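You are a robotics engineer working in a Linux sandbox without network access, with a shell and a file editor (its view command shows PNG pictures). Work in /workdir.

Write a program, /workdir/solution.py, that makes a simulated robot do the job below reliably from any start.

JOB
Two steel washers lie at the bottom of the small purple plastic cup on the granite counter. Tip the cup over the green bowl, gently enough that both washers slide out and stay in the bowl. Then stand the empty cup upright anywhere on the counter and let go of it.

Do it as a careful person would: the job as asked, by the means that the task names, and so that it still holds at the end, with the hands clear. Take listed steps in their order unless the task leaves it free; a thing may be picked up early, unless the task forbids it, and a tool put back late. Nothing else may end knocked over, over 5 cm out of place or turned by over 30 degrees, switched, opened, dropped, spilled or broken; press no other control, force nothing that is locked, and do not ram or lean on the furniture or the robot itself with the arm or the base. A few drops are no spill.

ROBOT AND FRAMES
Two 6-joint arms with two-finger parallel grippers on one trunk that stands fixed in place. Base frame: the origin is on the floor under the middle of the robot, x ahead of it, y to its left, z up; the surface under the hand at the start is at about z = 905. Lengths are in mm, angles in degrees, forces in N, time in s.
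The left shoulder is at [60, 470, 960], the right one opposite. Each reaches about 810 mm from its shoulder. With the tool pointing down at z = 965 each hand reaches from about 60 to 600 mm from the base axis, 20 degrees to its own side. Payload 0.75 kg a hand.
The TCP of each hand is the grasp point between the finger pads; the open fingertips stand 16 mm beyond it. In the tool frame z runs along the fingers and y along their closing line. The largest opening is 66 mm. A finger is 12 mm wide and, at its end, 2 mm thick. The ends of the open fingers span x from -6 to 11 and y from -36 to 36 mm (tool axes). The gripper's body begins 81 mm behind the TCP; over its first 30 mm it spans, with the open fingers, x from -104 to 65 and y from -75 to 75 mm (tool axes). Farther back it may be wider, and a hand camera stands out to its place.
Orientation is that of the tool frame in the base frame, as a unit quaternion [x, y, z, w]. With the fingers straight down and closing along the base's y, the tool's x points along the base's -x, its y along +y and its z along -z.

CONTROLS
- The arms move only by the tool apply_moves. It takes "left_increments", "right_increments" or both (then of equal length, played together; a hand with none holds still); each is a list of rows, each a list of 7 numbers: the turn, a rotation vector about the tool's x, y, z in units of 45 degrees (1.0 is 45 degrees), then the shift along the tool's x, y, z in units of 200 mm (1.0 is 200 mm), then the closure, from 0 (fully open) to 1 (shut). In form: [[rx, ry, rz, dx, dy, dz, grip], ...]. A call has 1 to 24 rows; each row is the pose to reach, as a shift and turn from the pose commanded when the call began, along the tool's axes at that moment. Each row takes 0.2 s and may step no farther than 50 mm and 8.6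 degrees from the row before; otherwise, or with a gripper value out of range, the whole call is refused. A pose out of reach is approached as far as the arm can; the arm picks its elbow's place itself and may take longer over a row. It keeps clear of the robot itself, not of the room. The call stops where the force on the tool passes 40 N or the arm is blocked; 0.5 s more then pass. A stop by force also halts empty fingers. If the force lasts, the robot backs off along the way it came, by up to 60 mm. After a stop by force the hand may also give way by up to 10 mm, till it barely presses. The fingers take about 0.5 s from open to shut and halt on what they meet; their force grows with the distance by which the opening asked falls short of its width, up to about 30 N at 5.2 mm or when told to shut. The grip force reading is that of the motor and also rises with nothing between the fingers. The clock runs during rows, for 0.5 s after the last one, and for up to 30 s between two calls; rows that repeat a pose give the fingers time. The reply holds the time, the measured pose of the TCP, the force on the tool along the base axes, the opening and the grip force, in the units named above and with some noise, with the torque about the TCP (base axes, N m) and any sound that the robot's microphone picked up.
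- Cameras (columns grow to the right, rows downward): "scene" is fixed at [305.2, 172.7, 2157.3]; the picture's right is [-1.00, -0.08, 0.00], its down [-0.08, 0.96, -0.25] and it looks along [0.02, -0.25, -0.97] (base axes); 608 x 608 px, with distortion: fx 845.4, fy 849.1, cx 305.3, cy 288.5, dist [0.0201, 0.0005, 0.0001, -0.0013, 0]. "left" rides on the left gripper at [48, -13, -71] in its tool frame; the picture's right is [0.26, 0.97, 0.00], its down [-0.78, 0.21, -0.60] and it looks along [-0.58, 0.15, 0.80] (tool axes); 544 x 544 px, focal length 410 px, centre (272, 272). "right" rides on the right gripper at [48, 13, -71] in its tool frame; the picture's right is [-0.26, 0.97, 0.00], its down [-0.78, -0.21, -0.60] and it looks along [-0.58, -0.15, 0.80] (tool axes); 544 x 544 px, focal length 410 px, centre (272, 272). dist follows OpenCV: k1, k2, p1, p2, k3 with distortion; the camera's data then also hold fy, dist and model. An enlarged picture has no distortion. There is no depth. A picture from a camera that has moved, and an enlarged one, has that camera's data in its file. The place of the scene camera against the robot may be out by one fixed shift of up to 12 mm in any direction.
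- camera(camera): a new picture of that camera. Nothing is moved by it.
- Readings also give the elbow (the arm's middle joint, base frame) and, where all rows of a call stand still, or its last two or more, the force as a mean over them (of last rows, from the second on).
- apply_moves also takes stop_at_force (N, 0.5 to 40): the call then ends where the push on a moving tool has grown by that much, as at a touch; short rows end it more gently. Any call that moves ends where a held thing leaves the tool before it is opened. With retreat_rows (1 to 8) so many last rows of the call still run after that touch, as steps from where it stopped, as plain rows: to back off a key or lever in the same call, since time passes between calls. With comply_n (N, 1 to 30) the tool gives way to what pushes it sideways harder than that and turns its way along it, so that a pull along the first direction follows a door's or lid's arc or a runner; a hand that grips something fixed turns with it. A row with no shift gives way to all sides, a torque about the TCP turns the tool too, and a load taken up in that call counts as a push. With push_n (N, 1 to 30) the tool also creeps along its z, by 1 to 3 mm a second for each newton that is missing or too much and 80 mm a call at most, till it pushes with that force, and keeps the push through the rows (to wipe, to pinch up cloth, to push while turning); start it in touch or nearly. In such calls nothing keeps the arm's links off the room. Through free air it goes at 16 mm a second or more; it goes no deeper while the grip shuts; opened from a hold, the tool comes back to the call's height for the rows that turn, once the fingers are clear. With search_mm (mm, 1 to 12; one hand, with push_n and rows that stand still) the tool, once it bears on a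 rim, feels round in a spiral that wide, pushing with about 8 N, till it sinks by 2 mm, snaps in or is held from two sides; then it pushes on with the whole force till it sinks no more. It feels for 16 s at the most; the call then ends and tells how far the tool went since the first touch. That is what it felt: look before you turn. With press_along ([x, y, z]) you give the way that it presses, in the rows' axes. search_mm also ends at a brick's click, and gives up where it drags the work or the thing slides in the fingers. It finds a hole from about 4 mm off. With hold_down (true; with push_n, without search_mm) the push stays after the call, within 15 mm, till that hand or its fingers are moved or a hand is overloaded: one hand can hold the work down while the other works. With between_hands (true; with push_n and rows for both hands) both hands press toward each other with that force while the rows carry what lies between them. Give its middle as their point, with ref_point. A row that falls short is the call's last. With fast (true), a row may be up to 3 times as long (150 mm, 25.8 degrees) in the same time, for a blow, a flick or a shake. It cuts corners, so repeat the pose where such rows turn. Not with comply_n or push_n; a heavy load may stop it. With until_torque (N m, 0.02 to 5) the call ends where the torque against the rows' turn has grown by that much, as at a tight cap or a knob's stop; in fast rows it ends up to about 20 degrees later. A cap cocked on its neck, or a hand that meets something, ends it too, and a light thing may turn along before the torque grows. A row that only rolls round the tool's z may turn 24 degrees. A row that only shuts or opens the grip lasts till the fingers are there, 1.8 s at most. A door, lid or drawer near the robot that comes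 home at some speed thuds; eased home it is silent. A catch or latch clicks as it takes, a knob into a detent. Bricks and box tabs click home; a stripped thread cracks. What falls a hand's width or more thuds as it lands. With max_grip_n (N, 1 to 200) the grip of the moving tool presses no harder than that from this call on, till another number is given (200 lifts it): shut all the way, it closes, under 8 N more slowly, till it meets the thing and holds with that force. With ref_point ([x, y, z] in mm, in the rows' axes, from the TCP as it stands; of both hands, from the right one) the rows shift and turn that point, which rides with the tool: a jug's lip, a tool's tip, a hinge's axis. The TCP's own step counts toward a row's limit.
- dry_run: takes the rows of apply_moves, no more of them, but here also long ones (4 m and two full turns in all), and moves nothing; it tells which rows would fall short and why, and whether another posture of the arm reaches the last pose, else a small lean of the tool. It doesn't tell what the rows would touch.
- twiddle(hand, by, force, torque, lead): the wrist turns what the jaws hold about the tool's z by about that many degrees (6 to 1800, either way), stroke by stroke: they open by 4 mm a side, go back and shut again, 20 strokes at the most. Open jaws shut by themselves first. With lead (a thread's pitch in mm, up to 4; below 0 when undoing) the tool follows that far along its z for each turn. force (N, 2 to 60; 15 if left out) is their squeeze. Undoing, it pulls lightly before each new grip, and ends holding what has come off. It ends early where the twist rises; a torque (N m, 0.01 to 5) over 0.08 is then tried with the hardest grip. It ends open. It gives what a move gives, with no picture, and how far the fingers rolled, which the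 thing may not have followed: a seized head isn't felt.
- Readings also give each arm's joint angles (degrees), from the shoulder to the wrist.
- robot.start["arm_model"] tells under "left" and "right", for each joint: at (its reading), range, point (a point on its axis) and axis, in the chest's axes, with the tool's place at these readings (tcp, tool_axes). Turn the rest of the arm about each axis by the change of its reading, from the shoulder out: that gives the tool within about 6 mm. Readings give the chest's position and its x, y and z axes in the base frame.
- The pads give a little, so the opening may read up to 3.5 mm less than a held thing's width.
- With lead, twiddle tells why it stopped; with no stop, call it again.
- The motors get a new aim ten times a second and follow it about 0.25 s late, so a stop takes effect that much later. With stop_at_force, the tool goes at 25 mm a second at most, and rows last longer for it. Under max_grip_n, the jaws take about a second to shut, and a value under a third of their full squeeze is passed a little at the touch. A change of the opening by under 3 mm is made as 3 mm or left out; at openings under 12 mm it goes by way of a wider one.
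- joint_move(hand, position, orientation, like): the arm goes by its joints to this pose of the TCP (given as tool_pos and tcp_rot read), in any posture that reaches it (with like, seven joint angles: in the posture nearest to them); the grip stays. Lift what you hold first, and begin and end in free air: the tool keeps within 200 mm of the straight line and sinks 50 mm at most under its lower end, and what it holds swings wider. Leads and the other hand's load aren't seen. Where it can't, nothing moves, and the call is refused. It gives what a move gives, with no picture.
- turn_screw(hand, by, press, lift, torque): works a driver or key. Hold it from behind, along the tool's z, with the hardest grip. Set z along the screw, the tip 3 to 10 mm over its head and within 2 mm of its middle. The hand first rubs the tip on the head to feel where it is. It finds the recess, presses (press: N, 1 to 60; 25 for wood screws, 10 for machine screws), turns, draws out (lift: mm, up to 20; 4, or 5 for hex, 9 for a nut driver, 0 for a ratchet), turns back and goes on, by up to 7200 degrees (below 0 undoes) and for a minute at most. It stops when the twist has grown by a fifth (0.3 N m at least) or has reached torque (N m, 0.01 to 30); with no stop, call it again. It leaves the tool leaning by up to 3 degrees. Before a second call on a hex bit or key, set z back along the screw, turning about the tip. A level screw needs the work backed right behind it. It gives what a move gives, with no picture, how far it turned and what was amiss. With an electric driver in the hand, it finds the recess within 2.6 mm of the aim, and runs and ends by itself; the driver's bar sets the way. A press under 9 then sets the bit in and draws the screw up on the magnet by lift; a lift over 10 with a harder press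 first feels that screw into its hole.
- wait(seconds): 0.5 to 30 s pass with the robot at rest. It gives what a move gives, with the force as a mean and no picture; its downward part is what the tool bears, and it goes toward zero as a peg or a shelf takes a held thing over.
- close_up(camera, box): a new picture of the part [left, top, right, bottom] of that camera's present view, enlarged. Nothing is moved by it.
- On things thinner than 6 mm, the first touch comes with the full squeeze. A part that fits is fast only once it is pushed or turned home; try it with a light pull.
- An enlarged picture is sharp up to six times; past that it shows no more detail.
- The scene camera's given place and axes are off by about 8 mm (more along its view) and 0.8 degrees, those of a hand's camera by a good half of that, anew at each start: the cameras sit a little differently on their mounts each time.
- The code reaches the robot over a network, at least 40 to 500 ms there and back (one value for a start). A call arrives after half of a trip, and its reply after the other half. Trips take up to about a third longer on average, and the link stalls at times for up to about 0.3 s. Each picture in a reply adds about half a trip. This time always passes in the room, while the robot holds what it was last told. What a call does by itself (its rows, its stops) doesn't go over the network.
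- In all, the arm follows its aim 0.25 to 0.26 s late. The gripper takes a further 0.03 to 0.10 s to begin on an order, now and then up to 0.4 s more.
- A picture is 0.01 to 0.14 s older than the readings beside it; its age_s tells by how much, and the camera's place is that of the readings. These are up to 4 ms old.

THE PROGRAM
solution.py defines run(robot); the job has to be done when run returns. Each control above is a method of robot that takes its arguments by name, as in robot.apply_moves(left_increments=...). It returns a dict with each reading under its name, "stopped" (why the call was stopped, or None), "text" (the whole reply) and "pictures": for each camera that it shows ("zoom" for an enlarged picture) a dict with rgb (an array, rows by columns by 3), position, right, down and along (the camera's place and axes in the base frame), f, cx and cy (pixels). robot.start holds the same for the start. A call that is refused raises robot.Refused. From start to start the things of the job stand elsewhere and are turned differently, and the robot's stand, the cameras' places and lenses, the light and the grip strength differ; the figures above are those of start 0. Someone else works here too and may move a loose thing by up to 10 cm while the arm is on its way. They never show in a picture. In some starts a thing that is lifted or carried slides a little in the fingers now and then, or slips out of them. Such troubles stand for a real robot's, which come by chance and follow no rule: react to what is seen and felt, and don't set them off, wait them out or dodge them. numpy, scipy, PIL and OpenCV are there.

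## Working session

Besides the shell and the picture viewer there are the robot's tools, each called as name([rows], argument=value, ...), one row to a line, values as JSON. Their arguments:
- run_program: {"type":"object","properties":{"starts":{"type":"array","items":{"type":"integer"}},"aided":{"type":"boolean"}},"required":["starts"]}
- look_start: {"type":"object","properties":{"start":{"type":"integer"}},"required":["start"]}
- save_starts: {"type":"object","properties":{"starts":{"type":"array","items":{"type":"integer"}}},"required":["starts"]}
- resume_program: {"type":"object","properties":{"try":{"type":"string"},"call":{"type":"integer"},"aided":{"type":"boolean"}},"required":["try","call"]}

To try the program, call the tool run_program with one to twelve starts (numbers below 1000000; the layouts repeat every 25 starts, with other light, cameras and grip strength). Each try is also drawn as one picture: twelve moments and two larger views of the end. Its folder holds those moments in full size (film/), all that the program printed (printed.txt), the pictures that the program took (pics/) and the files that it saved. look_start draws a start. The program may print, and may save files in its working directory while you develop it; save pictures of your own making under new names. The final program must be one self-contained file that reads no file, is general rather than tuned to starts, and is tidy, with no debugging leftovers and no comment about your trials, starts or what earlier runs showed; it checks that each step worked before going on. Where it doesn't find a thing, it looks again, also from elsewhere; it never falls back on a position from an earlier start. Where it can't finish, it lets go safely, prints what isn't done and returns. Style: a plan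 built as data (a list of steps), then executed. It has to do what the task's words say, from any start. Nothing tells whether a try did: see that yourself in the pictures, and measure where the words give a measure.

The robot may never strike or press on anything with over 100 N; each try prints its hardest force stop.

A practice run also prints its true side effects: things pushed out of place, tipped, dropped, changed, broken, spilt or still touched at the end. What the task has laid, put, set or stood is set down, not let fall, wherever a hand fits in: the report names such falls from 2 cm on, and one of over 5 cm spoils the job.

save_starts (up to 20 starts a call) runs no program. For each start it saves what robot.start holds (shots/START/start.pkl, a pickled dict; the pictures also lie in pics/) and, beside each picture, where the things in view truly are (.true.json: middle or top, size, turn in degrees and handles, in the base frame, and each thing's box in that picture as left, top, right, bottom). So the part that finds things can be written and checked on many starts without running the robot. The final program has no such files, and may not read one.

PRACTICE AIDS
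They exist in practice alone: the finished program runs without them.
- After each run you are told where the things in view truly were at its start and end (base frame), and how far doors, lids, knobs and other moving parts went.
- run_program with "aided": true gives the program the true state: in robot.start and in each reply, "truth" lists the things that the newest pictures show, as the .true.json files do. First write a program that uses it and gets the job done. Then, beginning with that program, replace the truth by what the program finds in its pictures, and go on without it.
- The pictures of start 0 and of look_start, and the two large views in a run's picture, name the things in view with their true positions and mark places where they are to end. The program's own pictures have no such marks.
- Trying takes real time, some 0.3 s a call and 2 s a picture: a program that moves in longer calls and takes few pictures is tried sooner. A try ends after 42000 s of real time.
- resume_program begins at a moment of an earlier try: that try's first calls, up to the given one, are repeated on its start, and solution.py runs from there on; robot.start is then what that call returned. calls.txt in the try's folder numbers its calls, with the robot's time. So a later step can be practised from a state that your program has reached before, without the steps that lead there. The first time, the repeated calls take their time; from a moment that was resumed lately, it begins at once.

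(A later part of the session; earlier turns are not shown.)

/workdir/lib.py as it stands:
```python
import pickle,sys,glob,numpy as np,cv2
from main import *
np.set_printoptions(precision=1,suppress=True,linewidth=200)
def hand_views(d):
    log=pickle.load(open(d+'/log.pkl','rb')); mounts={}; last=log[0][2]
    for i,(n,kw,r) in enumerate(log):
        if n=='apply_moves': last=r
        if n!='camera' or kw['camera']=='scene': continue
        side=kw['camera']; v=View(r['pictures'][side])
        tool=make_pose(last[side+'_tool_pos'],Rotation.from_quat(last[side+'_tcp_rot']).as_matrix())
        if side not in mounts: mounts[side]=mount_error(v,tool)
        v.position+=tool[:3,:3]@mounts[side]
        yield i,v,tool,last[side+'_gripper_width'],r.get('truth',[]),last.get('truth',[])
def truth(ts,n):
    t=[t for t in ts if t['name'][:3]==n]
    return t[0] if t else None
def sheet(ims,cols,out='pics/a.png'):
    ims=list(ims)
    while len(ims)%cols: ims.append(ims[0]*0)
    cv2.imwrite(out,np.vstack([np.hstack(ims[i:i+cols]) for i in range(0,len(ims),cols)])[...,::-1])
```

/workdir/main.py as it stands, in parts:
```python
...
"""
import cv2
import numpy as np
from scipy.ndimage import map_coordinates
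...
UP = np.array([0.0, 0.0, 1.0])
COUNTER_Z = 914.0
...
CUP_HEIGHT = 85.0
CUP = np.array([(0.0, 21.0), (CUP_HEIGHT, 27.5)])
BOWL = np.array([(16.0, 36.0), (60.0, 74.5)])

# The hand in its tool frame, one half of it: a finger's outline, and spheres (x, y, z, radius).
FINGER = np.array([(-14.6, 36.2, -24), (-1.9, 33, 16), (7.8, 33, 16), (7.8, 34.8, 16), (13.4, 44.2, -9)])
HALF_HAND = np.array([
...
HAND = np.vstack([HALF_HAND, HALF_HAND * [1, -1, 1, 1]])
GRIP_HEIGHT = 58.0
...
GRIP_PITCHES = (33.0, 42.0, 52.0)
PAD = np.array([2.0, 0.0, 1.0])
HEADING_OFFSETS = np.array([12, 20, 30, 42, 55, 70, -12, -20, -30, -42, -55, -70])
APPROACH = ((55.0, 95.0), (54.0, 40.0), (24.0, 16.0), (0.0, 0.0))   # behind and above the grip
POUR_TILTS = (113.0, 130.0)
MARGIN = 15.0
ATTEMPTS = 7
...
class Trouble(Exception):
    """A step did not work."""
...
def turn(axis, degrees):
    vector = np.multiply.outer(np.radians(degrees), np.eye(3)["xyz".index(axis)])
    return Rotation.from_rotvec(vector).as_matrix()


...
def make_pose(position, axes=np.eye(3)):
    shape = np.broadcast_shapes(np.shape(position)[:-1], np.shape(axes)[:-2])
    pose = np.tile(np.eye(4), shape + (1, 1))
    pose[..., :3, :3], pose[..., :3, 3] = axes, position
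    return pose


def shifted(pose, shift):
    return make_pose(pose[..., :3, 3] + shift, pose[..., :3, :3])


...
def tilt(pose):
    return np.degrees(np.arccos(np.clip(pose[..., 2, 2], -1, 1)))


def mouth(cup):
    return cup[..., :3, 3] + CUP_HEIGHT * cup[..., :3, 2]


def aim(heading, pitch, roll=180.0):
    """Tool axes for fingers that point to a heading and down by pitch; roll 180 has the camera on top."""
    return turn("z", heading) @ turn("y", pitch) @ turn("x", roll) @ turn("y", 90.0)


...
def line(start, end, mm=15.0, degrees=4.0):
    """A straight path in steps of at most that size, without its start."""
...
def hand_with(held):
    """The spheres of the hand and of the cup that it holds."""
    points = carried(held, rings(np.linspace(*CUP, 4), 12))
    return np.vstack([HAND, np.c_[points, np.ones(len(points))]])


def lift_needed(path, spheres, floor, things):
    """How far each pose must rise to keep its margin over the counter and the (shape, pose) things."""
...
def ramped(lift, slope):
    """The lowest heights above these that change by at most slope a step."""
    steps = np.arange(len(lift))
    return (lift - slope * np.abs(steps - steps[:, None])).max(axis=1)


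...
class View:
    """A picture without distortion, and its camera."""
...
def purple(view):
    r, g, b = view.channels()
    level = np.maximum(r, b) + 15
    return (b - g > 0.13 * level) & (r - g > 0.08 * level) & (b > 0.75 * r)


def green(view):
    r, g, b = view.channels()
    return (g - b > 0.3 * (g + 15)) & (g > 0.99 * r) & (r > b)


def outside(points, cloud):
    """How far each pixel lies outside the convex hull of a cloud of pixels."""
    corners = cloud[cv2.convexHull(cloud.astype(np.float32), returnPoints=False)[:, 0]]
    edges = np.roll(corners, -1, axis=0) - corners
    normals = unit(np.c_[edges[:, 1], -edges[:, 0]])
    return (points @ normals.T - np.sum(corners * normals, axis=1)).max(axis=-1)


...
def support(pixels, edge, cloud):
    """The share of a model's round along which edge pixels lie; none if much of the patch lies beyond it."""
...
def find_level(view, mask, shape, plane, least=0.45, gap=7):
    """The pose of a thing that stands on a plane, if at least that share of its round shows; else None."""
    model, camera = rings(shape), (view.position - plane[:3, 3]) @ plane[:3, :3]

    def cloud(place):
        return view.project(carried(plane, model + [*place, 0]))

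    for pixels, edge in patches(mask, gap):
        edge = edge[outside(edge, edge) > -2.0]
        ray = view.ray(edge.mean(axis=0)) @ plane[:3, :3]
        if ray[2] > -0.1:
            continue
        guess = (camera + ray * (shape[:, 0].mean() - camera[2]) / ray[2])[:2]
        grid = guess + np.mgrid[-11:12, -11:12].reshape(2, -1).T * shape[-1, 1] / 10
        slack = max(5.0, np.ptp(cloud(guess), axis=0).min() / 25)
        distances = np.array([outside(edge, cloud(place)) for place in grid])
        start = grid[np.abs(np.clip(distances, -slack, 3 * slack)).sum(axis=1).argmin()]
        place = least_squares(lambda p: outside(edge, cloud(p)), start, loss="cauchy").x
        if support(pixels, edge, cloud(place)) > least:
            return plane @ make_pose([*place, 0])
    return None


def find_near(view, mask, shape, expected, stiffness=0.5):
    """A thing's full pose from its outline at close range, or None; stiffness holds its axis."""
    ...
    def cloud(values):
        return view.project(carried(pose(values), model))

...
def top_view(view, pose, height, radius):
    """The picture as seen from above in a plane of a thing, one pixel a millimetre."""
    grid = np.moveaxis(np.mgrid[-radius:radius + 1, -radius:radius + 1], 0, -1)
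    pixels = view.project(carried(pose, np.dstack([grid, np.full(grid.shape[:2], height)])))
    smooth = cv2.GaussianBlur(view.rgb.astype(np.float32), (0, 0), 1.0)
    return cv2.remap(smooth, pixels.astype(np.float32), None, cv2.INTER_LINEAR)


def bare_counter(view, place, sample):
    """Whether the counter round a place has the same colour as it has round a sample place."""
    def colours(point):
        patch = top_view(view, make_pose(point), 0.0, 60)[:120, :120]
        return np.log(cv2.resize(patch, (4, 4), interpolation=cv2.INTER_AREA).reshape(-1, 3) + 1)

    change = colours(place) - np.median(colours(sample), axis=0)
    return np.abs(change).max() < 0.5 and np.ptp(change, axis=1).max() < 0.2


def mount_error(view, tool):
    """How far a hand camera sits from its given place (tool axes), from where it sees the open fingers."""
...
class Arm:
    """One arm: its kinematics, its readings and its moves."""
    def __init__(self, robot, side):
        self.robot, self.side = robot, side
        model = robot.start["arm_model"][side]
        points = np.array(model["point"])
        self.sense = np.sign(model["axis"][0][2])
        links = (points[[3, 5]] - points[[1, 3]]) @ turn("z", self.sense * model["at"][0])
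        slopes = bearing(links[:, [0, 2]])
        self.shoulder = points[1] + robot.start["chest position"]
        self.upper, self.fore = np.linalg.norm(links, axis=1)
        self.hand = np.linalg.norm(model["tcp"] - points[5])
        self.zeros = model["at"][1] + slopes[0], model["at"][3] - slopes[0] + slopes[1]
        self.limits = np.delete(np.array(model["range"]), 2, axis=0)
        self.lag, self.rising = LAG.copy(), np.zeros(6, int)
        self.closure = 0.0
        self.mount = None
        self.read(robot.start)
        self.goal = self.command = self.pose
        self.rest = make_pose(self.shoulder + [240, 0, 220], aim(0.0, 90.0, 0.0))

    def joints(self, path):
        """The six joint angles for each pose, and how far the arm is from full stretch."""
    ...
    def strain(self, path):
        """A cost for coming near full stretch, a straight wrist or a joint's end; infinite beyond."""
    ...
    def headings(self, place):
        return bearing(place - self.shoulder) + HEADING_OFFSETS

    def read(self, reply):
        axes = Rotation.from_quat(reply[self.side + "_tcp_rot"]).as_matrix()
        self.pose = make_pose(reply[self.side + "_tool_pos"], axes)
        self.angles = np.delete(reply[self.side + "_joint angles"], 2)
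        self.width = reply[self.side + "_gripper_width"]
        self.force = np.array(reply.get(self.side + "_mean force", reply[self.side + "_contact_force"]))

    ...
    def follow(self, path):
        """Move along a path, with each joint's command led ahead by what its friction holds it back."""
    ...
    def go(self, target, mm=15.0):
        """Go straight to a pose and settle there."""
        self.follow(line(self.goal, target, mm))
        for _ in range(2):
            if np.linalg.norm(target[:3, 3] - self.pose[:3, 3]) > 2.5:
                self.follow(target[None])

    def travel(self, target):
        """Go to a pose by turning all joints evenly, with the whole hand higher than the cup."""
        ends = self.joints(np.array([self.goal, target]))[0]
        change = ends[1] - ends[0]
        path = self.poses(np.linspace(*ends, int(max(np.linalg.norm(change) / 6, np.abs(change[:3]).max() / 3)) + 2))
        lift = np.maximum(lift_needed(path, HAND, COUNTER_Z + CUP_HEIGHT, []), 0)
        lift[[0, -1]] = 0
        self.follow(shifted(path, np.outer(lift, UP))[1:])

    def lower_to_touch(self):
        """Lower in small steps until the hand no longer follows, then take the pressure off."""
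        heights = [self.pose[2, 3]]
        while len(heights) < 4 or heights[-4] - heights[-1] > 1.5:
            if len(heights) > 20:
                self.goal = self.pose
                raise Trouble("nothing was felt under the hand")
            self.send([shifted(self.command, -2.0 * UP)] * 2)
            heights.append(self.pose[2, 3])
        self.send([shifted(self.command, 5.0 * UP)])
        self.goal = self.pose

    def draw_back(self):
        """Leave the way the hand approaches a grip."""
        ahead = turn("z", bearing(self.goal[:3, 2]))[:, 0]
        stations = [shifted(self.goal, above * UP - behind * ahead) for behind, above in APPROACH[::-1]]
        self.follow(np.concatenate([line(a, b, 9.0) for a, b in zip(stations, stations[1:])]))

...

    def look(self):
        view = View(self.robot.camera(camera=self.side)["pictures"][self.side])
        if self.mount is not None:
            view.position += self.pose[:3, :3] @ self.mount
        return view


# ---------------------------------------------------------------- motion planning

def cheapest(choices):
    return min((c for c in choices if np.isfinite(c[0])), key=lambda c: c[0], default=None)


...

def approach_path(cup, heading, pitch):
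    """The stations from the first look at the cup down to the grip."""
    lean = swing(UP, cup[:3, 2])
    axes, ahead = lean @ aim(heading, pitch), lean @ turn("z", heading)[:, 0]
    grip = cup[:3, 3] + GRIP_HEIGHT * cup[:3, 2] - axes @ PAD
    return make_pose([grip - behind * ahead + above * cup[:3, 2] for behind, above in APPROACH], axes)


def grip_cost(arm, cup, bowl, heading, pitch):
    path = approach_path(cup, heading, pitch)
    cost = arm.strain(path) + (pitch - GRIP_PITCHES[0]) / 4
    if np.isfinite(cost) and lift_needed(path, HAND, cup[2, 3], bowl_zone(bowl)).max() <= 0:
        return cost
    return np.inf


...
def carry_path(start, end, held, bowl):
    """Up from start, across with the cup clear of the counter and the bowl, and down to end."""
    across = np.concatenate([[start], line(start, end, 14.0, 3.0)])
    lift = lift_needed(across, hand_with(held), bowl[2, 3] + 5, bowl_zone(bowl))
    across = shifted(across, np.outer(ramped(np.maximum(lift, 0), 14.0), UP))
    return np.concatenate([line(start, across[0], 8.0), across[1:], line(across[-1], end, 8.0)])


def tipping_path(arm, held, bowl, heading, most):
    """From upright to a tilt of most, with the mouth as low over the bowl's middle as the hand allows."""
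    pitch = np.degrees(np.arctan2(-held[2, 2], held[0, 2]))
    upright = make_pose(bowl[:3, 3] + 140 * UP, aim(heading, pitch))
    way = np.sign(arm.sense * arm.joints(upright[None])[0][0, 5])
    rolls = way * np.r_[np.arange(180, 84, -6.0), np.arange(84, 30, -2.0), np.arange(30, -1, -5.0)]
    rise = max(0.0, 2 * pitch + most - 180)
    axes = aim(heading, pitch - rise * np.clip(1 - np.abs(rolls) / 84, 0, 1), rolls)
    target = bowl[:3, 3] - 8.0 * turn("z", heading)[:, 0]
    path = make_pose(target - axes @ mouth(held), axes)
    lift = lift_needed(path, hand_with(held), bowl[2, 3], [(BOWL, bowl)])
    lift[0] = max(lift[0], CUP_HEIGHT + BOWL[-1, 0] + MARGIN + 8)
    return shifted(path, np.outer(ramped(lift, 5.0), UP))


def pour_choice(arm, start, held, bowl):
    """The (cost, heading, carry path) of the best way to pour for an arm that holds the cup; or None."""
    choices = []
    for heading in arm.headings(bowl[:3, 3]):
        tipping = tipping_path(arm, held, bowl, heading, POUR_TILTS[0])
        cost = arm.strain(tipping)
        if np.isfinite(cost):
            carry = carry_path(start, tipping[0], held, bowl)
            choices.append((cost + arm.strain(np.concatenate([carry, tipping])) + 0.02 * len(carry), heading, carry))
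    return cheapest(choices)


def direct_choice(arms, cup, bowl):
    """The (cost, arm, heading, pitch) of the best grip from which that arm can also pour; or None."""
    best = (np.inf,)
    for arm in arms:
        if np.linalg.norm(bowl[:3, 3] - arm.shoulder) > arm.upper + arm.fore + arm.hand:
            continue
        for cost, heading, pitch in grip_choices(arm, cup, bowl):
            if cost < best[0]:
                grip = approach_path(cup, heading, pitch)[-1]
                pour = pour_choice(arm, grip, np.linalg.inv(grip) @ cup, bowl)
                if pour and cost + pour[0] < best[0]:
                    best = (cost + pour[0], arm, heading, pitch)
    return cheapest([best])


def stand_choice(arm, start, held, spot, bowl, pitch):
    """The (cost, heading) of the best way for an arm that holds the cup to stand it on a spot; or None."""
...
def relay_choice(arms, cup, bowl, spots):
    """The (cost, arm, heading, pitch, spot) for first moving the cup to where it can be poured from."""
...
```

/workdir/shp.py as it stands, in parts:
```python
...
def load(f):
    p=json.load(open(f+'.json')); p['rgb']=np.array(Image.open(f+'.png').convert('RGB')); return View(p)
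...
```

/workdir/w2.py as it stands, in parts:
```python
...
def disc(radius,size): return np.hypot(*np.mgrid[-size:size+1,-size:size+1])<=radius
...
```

View /workdir/pics/a.png

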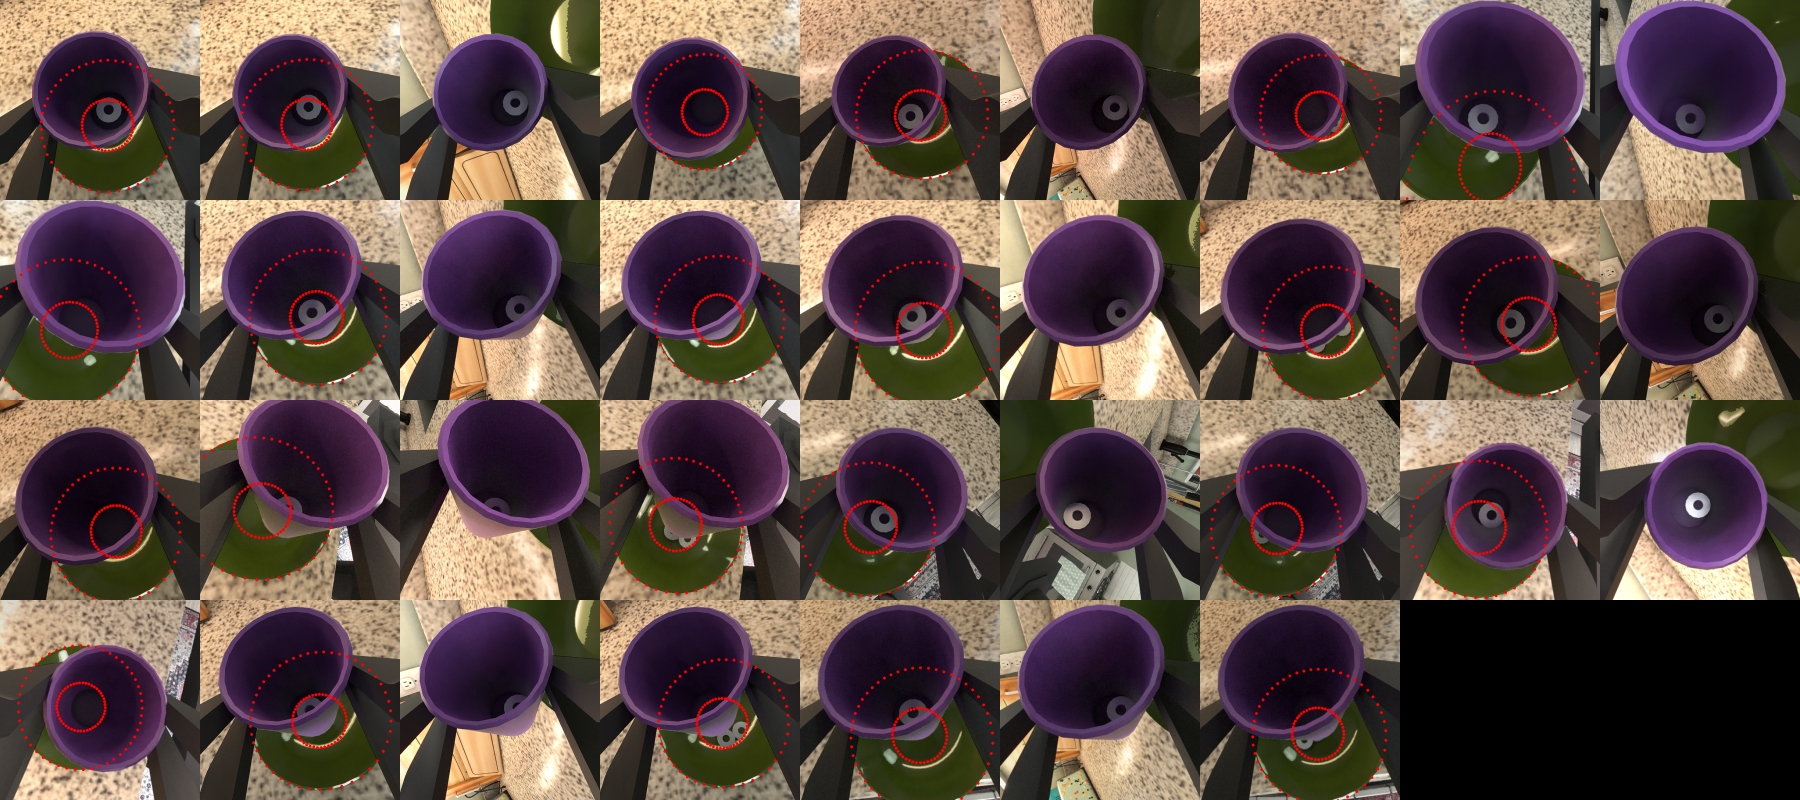

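```bash
cd /workdir && python3 - <<'E'
s=open('main.py').read()
def rep(a,b,n=1):
    global s
    assert s.count(a)>=1,a
    s=s.replace(a,b)
rep('''        start = grid[np.abs(np.clip(distances, -slack, 3 * slack)).sum(axis=1).argmin()]
        place = least_squares(lambda p: outside(edge, cloud(p)), start, loss="cauchy").x
        if support(pixels, edge, cloud(place)) > least:
            return plane @ make_pose([*place, 0])
''','''        best = grid[np.abs(np.clip(distances, -slack, 3 * slack)).sum(axis=1).argmin()]
        for start in (np.zeros(2), best):
            place = least_squares(lambda p: outside(edge, cloud(p)), start, loss="cauchy", max_nfev=40).x
            if support(pixels, edge, cloud(place)) > least:
                return plane @ make_pose([*place, 0])
''')
rep('''    """The pose of a thing that stands on a plane, if at least that share of its round shows; else None."""''',
    '''    """The pose of a thing on a plane, tried at its origin first; None if too little of its round shows."""''')
rep('''def bare_counter(''','''def disc(radius, size):
    return np.hypot(*np.mgrid[-size:size + 1, -size:size + 1]) <= radius


def washer_in_cup(view, cup):
    """Whether the middle of the cup's dark floor is covered by something bright."""
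    shade = top_view(view, cup, CUP_FLOOR, 17)[..., 1] + 3
    return np.percentile(shade[disc(10, 17)], 65) > 3.2 * np.percentile(shade[disc(17, 17)], 15)


def steel_in_bowl(view, bowl):
    """The grey area on the bowl's green floor, in washers."""
    _, g, b = cv2.split(top_view(view, bowl, BOWL[0, 0] + 2, 42) + 1)
    grey = disc(42, 42) & (b / g > np.median(b / g) + 0.25)
    return cv2.morphologyEx(grey.astype(np.uint8), cv2.MORPH_OPEN, disc(2, 2).astype(np.uint8)).sum() / WASHER_AREA


def bare_counter(''')
rep('''BOWL = np.array([(16.0, 36.0), (60.0, 74.5)])
''','''BOWL = np.array([(16.0, 36.0), (60.0, 74.5)])
CUP_FLOOR = 6.0
WASHER_AREA = 390.0
''')
rep('''APPROACH = ((55.0, 95.0), (54.0, 40.0), (24.0, 16.0), (0.0, 0.0))   # behind and above the grip
''','''APPROACH = ((55.0, 95.0), (54.0, 40.0), (24.0, 16.0), (0.0, 0.0))   # behind and above the grip
LOOK_HEIGHT = 165.0
''')
rep('''def mouth(cup):
    return cup[..., :3, 3] + CUP_HEIGHT * cup[..., :3, 2]
''','''def upright(pose):
    return make_pose(pose[:3, 3])


def mouth(cup):
    return cup[..., :3, 3] + CUP_HEIGHT * cup[..., :3, 2]


def grip_pitch(held):
    """How far down the fingers point when the cup that they hold is upright."""
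    return np.degrees(np.arctan2(-held[2, 2], held[0, 2]))
''')
rep('''lift = np.maximum(lift_needed(path, HAND, COUNTER_Z + CUP_HEIGHT, []), 0)''','''lift = np.maximum(lift_needed(path, HAND, COUNTER_Z + CUP_HEIGHT + 30, []), 0)''')
a=s.index("def approach_path("); b=s.index("def grip_cost(")
s=s[:a]+'''def look_pose(thing, heading, pitch):
    """The tool's pose from which the hand camera looks down into a thing."""
    return thing @ make_pose(LOOK_HEIGHT * UP, aim(heading, pitch))


def approach_path(cup, heading, pitch):
    """The stations from behind and above the cup down to the grip."""
    axes, ahead = aim(heading, pitch), turn("z", heading)[:, 0]
    grip = GRIP_HEIGHT * UP - axes @ PAD
    return cup @ make_pose([grip - behind * ahead + above * UP for behind, above in APPROACH], axes)


'''+s[b:]
a=s.index("def tipping_path("); b=s.index("def direct_choice(")
s=s[:a]+'''def tipping_path(arm, held, bowl, heading, most):
    """From upright to a tilt of most, with the mouth as low over the bowl's middle as the hand allows."""
    pitch = grip_pitch(held)
    way = np.sign(arm.sense * arm.joints(look_pose(bowl, heading, pitch)[None])[0][0, 5])
    rolls = way * np.r_[np.arange(180, 84, -6.0), np.arange(84, 30, -2.0), np.arange(30, -1, -5.0)]
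    rise = max(0.0, 2 * pitch + most - 180)
    axes = aim(heading, pitch - rise * np.clip(1 - np.abs(rolls) / 84, 0, 1), rolls)
    path = make_pose(-8.0 * turn("z", heading)[:, 0] - axes @ mouth(held), axes)
    lift = lift_needed(path, hand_with(held), 0.0, [(BOWL, np.eye(4))])
    lift[0] = max(lift[0], CUP_HEIGHT + BOWL[-1, 0] + MARGIN + 8)
    return bowl @ shifted(path, np.outer(ramped(lift, 5.0), UP))


def pour_choice(arm, start, held, bowl, headings):
    """The (cost, heading, carry path) of the best way to pour for an arm that holds the cup; or None."""
    choices = []
    for heading in headings:
        tipping = tipping_path(arm, held, bowl, heading, POUR_TILTS[0])
        cost = arm.strain(tipping)
        if np.isfinite(cost):
            carry = carry_path(start, tipping[0], held, bowl)
            choices.append((cost + arm.strain(np.concatenate([carry, tipping])) + 0.02 * len(carry), heading, carry))
    return cheapest(choices)


'''+s[b:]
rep('''    """The (cost, arm, heading, pitch) of the best grip from which that arm can also pour; or None."""''',
    '''    """The (cost, arm, heading, pitch, heading to pour) of the best grip that also allows pouring; or None."""''')
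rep('''pour = pour_choice(arm, grip, np.linalg.inv(grip) @ cup, bowl)''','''pour = pour_choice(arm, grip, np.linalg.inv(grip) @ cup, bowl, arm.headings(bowl[:3, 3]))''')
rep('''best = (cost + pour[0], arm, heading, pitch)''','''best = (cost + pour[0], arm, heading, pitch, pour[1])''')
rep('''        if self.mount is not None:
            view.position += self.pose[:3, :3] @ self.mount
''','''        if self.mount is None:
            self.mount = mount_error(view, self.pose)
            print("mount", self.mount)  #D
        view.position += self.pose[:3, :3] @ self.mount
''')
open('main.py','w').write(s)
E
cat > job.py <<'E'


# ---------------------------------------------------------------- the job

class Thing:
    """The cup or the bowl: how it looks, and where it was last seen standing."""

    def __init__(self, name, shape, colour):
        self.name, self.shape, self.colour = name, shape, colour
        self.pose = None
        self.offset = np.zeros(3)       # from where the scene camera has it to where the hand has it
        self.measured = False

    def sight(self, view):
        """Its pose in a distant picture, or None."""
        return find_level(view, self.colour(view), self.shape, make_pose(COUNTER_Z * UP))

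    def track(self, scene):
        """Whether the scene camera shows that it has been moved; its pose then follows."""
        pose = self.sight(scene)
        shift = np.zeros(3) if pose is None else (pose[:3, 3] + self.offset - self.pose[:3, 3]) * [1, 1, 0]
        if np.linalg.norm(shift) < 20:
            return False
        self.pose = shifted(self.pose, shift)
        return True

    def measure(self, view, within):
        """Take its pose from a hand camera's picture, and return the change of its place."""
        pose = find_near(view, self.colour(view), self.shape, self.pose)
        if pose is None:
            raise Trouble(f"the hand camera does not show the {self.name}")
        change = pose[:3, 3] - self.pose[:3, 3]
        print(self.name, pose[:3, 3] + self.shape[-1, 0] * pose[:3, 2], pose[:3, 2] * 57.3, change)  #D
        if np.linalg.norm(change) > within or tilt(pose) > 18:
            raise Trouble(f"the {self.name} does not stand where it did")
        self.pose = pose
        return change


class Job:
    """What is known of the cup and the bowl, and the steps that work on them."""

    def __init__(self, robot):
        self.robot = robot
        self.arms = [Arm(robot, side) for side in ("left", "right")]
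        self.cup, self.bowl = Thing("cup", CUP, purple), Thing("bowl", BOWL, green)
        self.overview = self.sample = None      # a scene picture, and a place on the counter in it
        self.arm = self.heading = self.pitch = self.pour_heading = None
        self.relay_spot = None                  # where the cup must go first, if no arm can do all
        self.held = None                        # the cup in the tool frame
        self.pours = 0
        self.stands = self.empty = self.steel = None    # as last seen; None when not known

    def done(self):
        return bool(self.pours and self.empty and self.stands and self.steel is not None)

    def shortcomings(self):
        steel = self.steel or 0.0
        return [text for missing, text in (
            (not self.pours, "the cup has not been tipped over the bowl"),
            (not self.empty, "the cup has not been seen empty"),
            (steel < 0.6, "no washer has been seen in the bowl"),
            (0.6 <= steel < 1.15, "the second washer has not been seen, unless it lies right under the first"),
            (not self.stands, "the cup has not been seen standing free on the counter")) if missing]

    # Seeing

    def scene(self):
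        return View(self.robot.camera(camera="scene")["pictures"]["scene"])

    def vantages(self):
        """Each (picture, whether of the scene camera), with the hands moving out over the counter in turn."""
        self.overview = self.scene()
        yield self.overview, True
        for arm in self.arms:
            for ahead, inward, heading in ((240, 120, 35.0), (280, 330, 20.0)):
                place = arm.shoulder + [ahead, arm.sense * inward, 260]
                arm.travel(make_pose(place, aim(arm.sense * heading, 90.0, 0.0)))
                yield self.scene(), True
                yield arm.look(), False
            arm.travel(arm.rest)

    def look_into(self, thing, heading):
        """Bring the hand over a thing, measure the thing from there and return the picture."""
        self.arm.travel(look_pose(thing.pose, heading, self.pitch))
        scene = self.scene()
        if self.cup.track(scene) | self.bowl.track(scene) and not self.empty:
            raise Trouble("something has been moved")
        view = self.arm.look()
        change = thing.measure(view, 80.0)
        for other in (self.cup, self.bowl):
            if other is thing or not other.measured:
                other.offset = other.offset + change
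            if other is not thing and not other.measured:
                other.pose = shifted(other.pose, change)
        thing.measured = True
        return view

    def bowl_by_cup(self):
        """Where the bowl stands for a hand that is at the cup."""
        return shifted(upright(self.bowl.pose), self.cup.offset - self.bowl.offset)

    def spots(self):
        """Free places on the counter, the nearest to the cup's last place first."""
        grid = np.mgrid[-4:5, -4:5, 0:1].reshape(3, -1).T * 45.0
        for shift in grid[np.argsort(np.linalg.norm(grid, axis=1))]:
            place = self.cup.pose[:3, 3] + shift
            if np.linalg.norm((place - self.bowl_by_cup()[:3, 3])[:2]) > BOWL[-1, 1] + CUP[-1, 1] + MARGIN:
                if not shift.any() or bare_counter(self.overview, place - self.cup.offset, self.sample):
                    yield make_pose(place)

    def holding(self):
        return self.held is not None and 2 * CUP[0, 1] - 6 < self.arm.width < 2 * CUP[-1, 1] + 4

    def check_hold(self):
        """Make sure that the cup is in the fingers, note how it sits there and return the picture."""
        if not self.holding():
            raise Trouble("the cup is not in the fingers")
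        view = self.arm.look()
        cup = find_near(view, purple(view), CUP, self.arm.pose @ self.held)
        if cup is not None:
            self.held = np.linalg.inv(self.arm.pose) @ cup
            print("held", mouth(self.held), self.held[:3, 2] * 57.3, "centre", cup[:3, 3] + 42.5 * cup[:3, 2], tilt(cup).round(1))  #D
        else:  #D
            print("Held unseen")  #D
        return view

    # Steps

    def survey(self):
        """Find the cup and the bowl afresh, from elsewhere too if need be."""
        missing = [self.cup, self.bowl]
        for view, fixed in self.vantages():
            for thing in missing[:]:
                pose = thing.sight(view)
                if pose is not None:
                    thing.offset, thing.measured = thing.offset * [1, 1, 0], False
                    thing.pose = shifted(pose, thing.offset * fixed)
                    missing.remove(thing)
            if not missing:
                self.sample = self.cup.pose[:3, 3] - self.cup.offset
                print("survey", self.cup.pose[:3, 3], self.bowl.pose[:3, 3])  #D
                return
        raise Trouble(f"no picture shows the {missing[0].name} standing on the counter")

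    def choose_grip(self):
        """Choose the arm and its grip, and park the other arm."""
        cup, bowl = self.cup.pose, self.bowl_by_cup()
        direct = direct_choice(self.arms, cup, bowl)
        choice = direct or relay_choice(self.arms, cup, bowl, self.spots())
        if choice is None:
            raise Trouble("no arm can bring the cup to the bowl")
        _, self.arm, self.heading, self.pitch, onward = choice
        self.pour_heading, self.relay_spot = (onward, None) if direct else (None, onward)
        print("plan", round(choice[0], 1), choice[1].side, np.array(choice[2:4]), round(onward) if direct else onward[:3, 3])  #D
        for arm in self.arms:
            if arm is not self.arm:
                arm.park()

    def look_into_bowl(self):
        self.steel = steel_in_bowl(self.look_into(self.bowl, self.pour_heading), self.bowl.pose)
        print("steel", round(self.steel, 2))  #D

    def look_into_cup(self):
        self.empty = not washer_in_cup(self.look_into(self.cup, self.heading), self.cup.pose)
        self.stands = True
        print("empty", self.empty)  #D

    def close_in(self):
        """Go down round the cup station by station, steering by the hand camera."""
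        arm, cup = self.arm, self.cup
        for station in range(len(APPROACH)):
            path = approach_path(upright(cup.pose), self.heading, self.pitch)
            if lift_needed(path, HAND, cup.pose[2, 3], [(BOWL, self.bowl_by_cup())]).max() > 6:
                raise Trouble("the way to the cup is not free")
            path = approach_path(cup.pose, self.heading, self.pitch)
            if arm.joints(path)[1].min() < 2:
                raise Trouble("the cup is out of reach")
            arm.go(path[station], 10.0)
            cup.offset = cup.offset + cup.measure(arm.look(), 20.0)
            if station == 1 and self.bowl.track(self.scene()):
                raise Trouble("the bowl has been moved")
        grip = approach_path(cup.pose, self.heading, self.pitch)[-1]
        if np.linalg.norm((grip - arm.pose)[:3, 3]) > 3:
            arm.go(grip, 10.0)

    def pick_up(self):
        arm = self.arm
        arm.grip(1.0)
        self.held, self.stands = np.linalg.inv(arm.pose) @ self.cup.pose, None
        self.check_hold()
        arm.follow(line(arm.goal, shifted(arm.goal, 20 * UP), 5.0))
        self.check_hold()

    def carry_to_bowl(self):
        """Carry the cup upright to over the bowl, following the bowl if it is moved."""
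        arm, bowl = self.arm, self.bowl
        bowl.track(self.scene())
        for _ in range(3):
            choice = (pour_choice(arm, arm.goal, self.held, bowl.pose, [self.pour_heading])
                      or pour_choice(arm, arm.goal, self.held, bowl.pose, arm.headings(bowl.pose[:3, 3])))
            if choice is None:
                raise Trouble("this arm cannot pour into the bowl")
            _, self.pour_heading, carry = choice
            print("pour", choice[:2], bowl.pose[:3, 3])  #D
            arm.follow(carry)
            view = self.check_hold()
            if not bowl.track(self.scene()):
                expected, seen = bowl.pose, find_level(view, green(view), BOWL, bowl.pose, 0.1, 301)
                if seen is None:
                    raise Trouble("the bowl is not under the cup")
                bowl.pose = seen
                print("under", (seen - expected)[:3, 3])  #D
                if np.linalg.norm((seen - expected)[:3, 3]) < 15:
                    return
        raise Trouble("the cup could not be brought over the bowl")

    def tip(self):
        """Tip the cup, slowly from where the washers may begin to slide, and right it again."""
        arm, bowl = self.arm, self.bowl

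        def tipping():
            paths = [tipping_path(arm, self.held, bowl.pose, self.pour_heading, most) for most in POUR_TILTS]
            return paths[1 if self.pours and np.isfinite(arm.strain(paths[1])) else 0]

        def cup_tilt(tool):
            return tilt(np.linalg.inv(bowl.pose) @ tool @ self.held)

        path = tipping()
        arm.go(path[0], 10.0)
        brink = np.argmax(cup_tilt(path) > 60)
        arm.follow(path[1:brink])
        self.check_hold()
        if bowl.track(self.scene()):
            raise Trouble("the bowl has been moved")
        path, self.empty, self.steel = tipping(), None, None
        for part in np.array_split(path[brink:], 3):
            arm.follow(part)
            self.check_hold()
        reached = cup_tilt(arm.pose)
        arm.follow(shifted(tipping()[np.r_[len(path) - 1:brink:-2, brink:-1:-1]], 12 * UP))
        if reached < 95:
            raise Trouble(f"the cup was tipped by only {reached:.0f} degrees")
        self.pours += 1
        self.check_hold()

    def set_down(self, spots):
        """Carry the cup to the first of these spots that the arm can serve, and lower it onto the counter."""
        arm = self.arm
        self.bowl.track(self.scene())
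        bowl = self.bowl_by_cup()

        def pitch():
            return max(grip_pitch(self.held), GRIP_PITCHES[0])

        def standing(height):
            axes = self.cup.pose[:3, :3] @ aim(self.heading, pitch())
            return make_pose(self.cup.pose[:3, 3] + height * UP - axes @ self.held[:3, 3], axes)

        for spot in spots:
            choice = stand_choice(arm, arm.goal, self.held, spot, bowl, pitch())
            if choice:
                break
        else:
            raise Trouble("there is no free spot for the cup")
        self.heading = choice[1]
        self.cup.pose = make_pose([*spot[:2, 3], self.cup.pose[2, 3]], self.cup.pose[:3, :3])
        arm.follow(carry_path(arm.goal, standing(22), self.held, bowl))
        self.check_hold()
        arm.follow(np.concatenate([line(arm.goal, standing(18), 4.0), line(standing(18), standing(6), 3.0)]))
        arm.lower_to_touch()
        self.check_hold()
        self.cup.pose = arm.pose @ self.held

    def let_go(self):
        """Open, draw back the way the hand came, and check that the cup stands."""
        self.open_and_leave()
        self.cup.measure(self.arm.look(), 25.0)
        self.stands = True

    def open_and_leave(self):
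        if self.arm.closure > 0:
            self.arm.grip(0.0)
        self.held = None
        self.arm.draw_back()


# ---------------------------------------------------------------- the plan

def search_plan(job):
    return [("find the cup and the bowl", job.survey),
            ("choose a grip", job.choose_grip)]


def work_plan(job):
    take = [("look into the cup", job.look_into_cup),
            ("close in on the cup", job.close_in),
            ("pick up the cup", job.pick_up)]
    if job.relay_spot is not None:
        return [*take,
                ("move the cup within reach", lambda: job.set_down(chain([job.relay_spot], job.spots()))),
                ("let go of the cup", job.let_go)]
    return [("look into the bowl", job.look_into_bowl),
            *take,
            ("carry the cup to the bowl", job.carry_to_bowl),
            ("tip the cup", job.tip),
            ("set the cup down", lambda: job.set_down(job.spots())),
            ("let go of the cup", job.let_go),
            ("check that the cup is empty", job.look_into_cup),
            ("check that the washers are in the bowl", job.look_into_bowl)]


def exit_plan(job):
    """The steps that leave the cup on the counter and the hands clear, from wherever the work ended."""
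    steps = []
    if job.holding():
        steps.append(("set the cup down", lambda: job.set_down(job.spots())))
    if job.arm and (job.held is not None or job.arm.is_low()):
        steps.append(("free the hand", job.open_and_leave))
    return steps + [(f"park the {arm.side} arm", arm.park) for arm in job.arms]


def execute(job, plan, until=lambda: False):
    """Carry out (name, step) pairs in order; false if one of them failed."""
    for name, step in plan:
        if until():
            break
        try:
            print("==", name)  #D
            step()
        except (Trouble, job.robot.Refused) as trouble:
            print(f"Could not {name}: {trouble}.")
            return False
    return True


def run(robot):
    job = Job(robot)
    for _ in range(ATTEMPTS):
        if execute(job, search_plan(job)):
            execute(job, work_plan(job), until=job.done)
        clear = any(execute(job, exit_plan(job)) for _ in range(3))
        if job.done() or not clear:
            break
    shortcomings = job.shortcomings() + ([] if clear else ["the hands could not be brought clear"])
    print("Not done: " + "; ".join(shortcomings) + "." if shortcomings else
          "Done: both washers are in the bowl and the empty cup stands on the counter.")
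E
python3 - <<'E'
s=open('/workdir/main.py').read()
s=s.replace('''    def lower_to_touch(self):''','''    def park(self):
        if np.linalg.norm((self.goal - self.rest)[:3, 3]) > 80:
            self.travel(self.rest)

    def is_low(self):
        """Whether any part of the hand is down among the things on the counter."""
        return lift_needed(self.goal, HAND, COUNTER_Z + CUP_HEIGHT + 15, []) > 0

    def lower_to_touch(self):''')
s=s.replace('''import cv2
import numpy''','''from itertools import chain

import cv2
import numpy''')
open('/workdir/main.py','w').write(s)
E
cat main.py job.py shim.py > solution.py && python3 -c "import solution" && cat > t2.py <<'E'
import pickle,time,sys,io,contextlib,numpy as np
from solution import *
np.set_printoptions(precision=0,suppress=True,linewidth=200)
class R:
    Refused=KeyError
    def __init__(s,st): s.start=st
    def camera(s,camera): return s.start
    def apply_moves(s,**k): raise Trouble('move')
for n in range(40):
    st=pickle.load(open(f'shots/{n}/start.pkl','rb')); j=Job(R(st)); t=time.time(); b=io.StringIO()
    with contextlib.redirect_stdout(b):
        try: j.survey(); j.choose_grip()
        except Trouble as e: print(e)
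    print(n,b.getvalue().replace('\n',' | '),round(time.time()-t,1))
E
python3 t2.py
```

```text
0 survey [365. 148. 914.] [ 447. -162.  914.] | plan 2.0 right [44. 33.] -4 |  0.6
1 survey [484. -98. 914.] [ 521. -261.  914.] | plan 0.3 right [-14.  33.] -31 |  0.2
2 survey [463. 141. 914.] [ 451. -109.  914.] | plan 5.3 left [-81.  33.] -68 |  0.5
3 survey [452. 134. 914.] [446. -56. 914.] | plan 1.5 left [-96.  33.] -74 |  0.3
4 survey [461. 200. 914.] [ 496. -110.  914.] | plan 0.9 left [-104.   33.] [371. 110. 914.] |  6.8
5 survey [550.  83. 914.] [486. -63. 914.] | plan 3.4 left [-80.  33.] -71 |  0.3
6 survey [338.  88. 914.] [ 463. -114.  914.] | plan 0.4 right [21. 33.] -1 |  0.5
7 survey [494.  46. 914.] [ 422. -136.  914.] | plan 0.9 right [20. 33.] 1 |  0.4
8 survey [450. 232. 914.] [442. -27. 914.] | plan 0.5 left [-101.   33.] -82 |  0.3
9 survey [523. 254. 914.] [487.  85. 914.] | plan 0.4 left [-95.  33.] -84 |  0.2
10 survey [537.  83. 914.] [ 537. -107.  914.] | plan 7.3 right [37. 33.] -5 |  0.4
11 survey [437. -18. 914.] [ 550. -141.  914.] | plan 0.3 right [ 8. 33.] -8 |  0.5
12 survey [405. 126. 914.] [ 389. -117.  914.] | plan 1.9 right [40. 33.] 5 |  0.4
13 survey [417. 202. 914.] [460. -11. 914.] | plan 0.4 left [-107.   33.] -80 |  0.3
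14 survey [440. -34. 914.] [ 441. -188.  914.] | plan 0.3 right [-6. 33.] -5 |  0.4
15 survey [550. 130. 914.] [ 500. -102.  914.] | plan 0.8 left [ 7. 33.] [415.  85. 914.] |  5.8
16 survey [317.  36. 914.] [ 443. -127.  914.] | plan 0.4 right [ 8. 33.] 0 |  0.6
17 survey [501. -59. 914.] [ 424. -177.  914.] | plan 6.9 right [55. 52.] 109 |  0.2
18 survey [450. 200. 914.] [437. -25. 914.] | plan 0.4 left [20. 33.] -23 |  0.3
19 survey [550. 114. 914.] [461. -48. 914.] | plan 1.5 left [-78.  33.] -72 |  0.2
20 survey [431. -23. 914.] [ 512. -267.  914.] | plan 0.5 right [-5. 33.] -18 |  0.2
21 survey [534. 106. 914.] [422. -64. 914.] | plan 1.2 left [-80.  33.] -86 |  0.2
22 survey [383. 118. 914.] [421. -49. 914.] | plan 0.4 left [-102.   33.] -85 |  0.3
23 survey [447. -82. 914.] [ 535. -274.  914.] | plan 0.4 right [-10.  33.] -20 |  0.2
24 survey [401.  81. 914.] [ 526. -101.  914.] | plan 0.4 right [28. 33.] -4 |  0.5
25 survey [353. 123. 914.] [ 429. -185.  914.] | plan 0.6 right [34. 33.] -32 |  0.5
26 survey [507. -64. 914.] [ 545. -227.  914.] | plan 0.3 right [ 0. 33.] -28 |  0.2
27 survey [450. 132. 914.] [ 438. -122.  914.] | plan 5.0 right [37. 33.] -12 |  0.6
28 survey [442. 134. 914.] [434. -57. 914.] | plan 1.2 left [14. 33.] -25 |  0.3
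29 survey [444. 196. 914.] [ 483. -117.  914.] | plan 1.0 left [-105.   33.] [354. 106. 914.] |  6.8
30 survey [555.  81. 914.] [493. -68. 914.] | plan 4.3 left [-80.  33.] -63 |  0.3
31 survey [371. 116. 914.] [503. -75. 914.] | plan 0.5 right [32. 33.] 0 |  0.5
32 survey [497.  57. 914.] [ 425. -124.  914.] | plan 1.8 right [20. 33.] 1 |  0.4
33 survey [461. 253. 914.] [448.  -1. 914.] | plan 0.5 left [27. 33.] -21 |  0.3
34 survey [515. 249. 914.] [472.  76. 914.] | plan 0.4 left [-96.  33.] -86 |  0.3
35 survey [551.  89. 914.] [ 549. -101.  914.] | plan 11.0 right [37. 33.] 7 |  0.4
36 survey [467. -16. 914.] [ 582. -139.  914.] | plan 0.4 right [ 6. 33.] 2 |  0.5
37 survey [405. 123. 914.] [ 390. -125.  914.] | plan 1.8 right [40. 33.] 4 |  0.6
38 survey [420. 213. 914.] [463.  -8. 914.] | plan 0.4 left [-77.  33.] -80 |  0.3
39 survey [448. -43. 914.] [ 450. -197.  914.] | plan 0.3 right [-7. 33.] -7 |  0.4
```

```bash
cd /workdir && cat > w4.py <<'E'
from lib import *
import time
for d in sorted(glob.glob(sys.argv[1])):
    log=pickle.load(open(d+'/log.pkl','rb')); last=log[0][2]; out=[]
    for i,(n,kw,r) in enumerate(log):
        if n=='apply_moves': last=r
        if n!='camera' or kw['camera']=='scene': continue
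        side=kw['camera']
        if last[side+'_gripper_width']<65 or last[side+'_tool_pos'][2]<1020: continue
        v=View(r['pictures'][side]); tool=make_pose(last[side+'_tool_pos'],Rotation.from_quat(last[side+'_tcp_rot']).as_matrix())
        t=time.time(); out.append(side[0]+str(mount_error(v,tool))); dt=time.time()-t
    print(d[5:],*out[:7],round(dt,2))
E
python3 w4.py 'runs/007*'
```

```text
007_start11 r[ 4.1  3.  -3.8] r[ 3.7  3.4 -3.8] r[ 3.   2.6 -3.4] r[ 4.1  3.4 -4.2] r[ 3.7  2.6 -4.4] r[ 4.1  2.6 -4.8] r[ 4.5  1.9 -5.3] 0.15
007_start12 r[ 3.4  4.5 -5.7] r[ 3.   4.9 -5.7] r[ 3.   4.1 -5.6] r[ 3.4  4.1 -6. ] r[ 4.1  3.8 -5.7] 0.16
007_start13 l[-3.4  5.3  7.6] l[-3.4  5.6  7.9] l[-3.8  4.9  7.9] l[-3.7  4.9  7.1] l[-3.4  4.5  7.1] 0.14
007_start14 r[-1.1 -1.5  2.2] r[-1.1 -1.1  1.8] r[-1.1 -1.5  2.6] r[-1.5 -1.1  2.2] r[-0.7 -1.5  1.8] 0.14
007_start15 l[-1.1 -5.6  2.6] l[-1.5 -6.   3.4] l[-0.8 -5.6  2.3] r[-0.4 -1.1  1.9] r[-0.4 -0.7  1.5] r[-0.4 -1.9  1.5] r[ 0.  -1.9  1.1] 0.15
007_start16 r[3.4 3.  6.7] r[3.4 3.  6.7] r[3.4 1.9 5.6] r[2.6 1.9 6. ] r[3.  2.3 5.6] r[2.6 0.7 5.7] 0.15
007_start18 l[-8.6  0.8  3.4] l[-8.6  0.4  3.3] l[-9.8  1.1  3.8] l[-9.4  1.1  3.4] l[-9.   0.8  3.4] 0.15
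007_start2 l[4.5 1.9 1.5] l[4.9 1.9 1.1] l[4.5 2.2 1.5] l[4.9 2.3 1.1] l[4.5 1.1 1.1] 0.14
007_start3 l[-1.5 -1.5  1.1] l[-1.1 -0.7  0.8] l[-0.7 -1.5  1.1] l[-1.1 -1.9  1.1] l[-1.5 -1.5  0.7] 0.15
007_start6 r[-3.   0.4 -1.9] r[-3.4  0.8 -1.5] r[-3.8  0.  -1.1] r[-3.   0.4 -3. ] r[-3.  -0.4 -2.6] 0.15
007_start7 r[-3.8 -1.1  2.7] r[-4.5 -0.7  2.2] r[-3.4 -1.5  2.3] r[-3.4 -1.5  1.5] r[-2.6 -1.9  1.8] 0.15
007_start9 l[ 1.9 -3.   4.5] l[ 1.9 -3.   4.1] l[ 2.2 -3.4  4.5] l[ 2.2 -3.   4.2] l[ 2.2 -3.8  4.1] l[ 1.9 -3.4  4.1] l[ 2.2 -3.8  4.5] 0.15
```

```bash
cd /workdir && python3 - <<'E'
s=open('main.py').read()
a=s.index("    def look(self):"); b=s.index("# ---------------------------------------------------------------- motion planning")
s=s[:a]+'''    def look(self):
        """A picture of the hand camera, whose place is corrected whenever the fingers are open and free."""
        view = View(self.robot.camera(camera=self.side)["pictures"][self.side])
        if not self.mount_errors or (self.closure == 0 and not self.is_low()):
            self.mount_errors.append(mount_error(view, self.pose))
            print("mount", self.mount_errors[-1])  #D
        view.position += self.pose[:3, :3] @ np.median(self.mount_errors, axis=0)
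        return view


'''+s[b:]
s=s.replace("self.mount = None","self.mount_errors = []")
open('main.py','w').write(s)
E
cat main.py job.py shim.py > solution.py && python3 -c "import solution"
```

```text
(no output)
```

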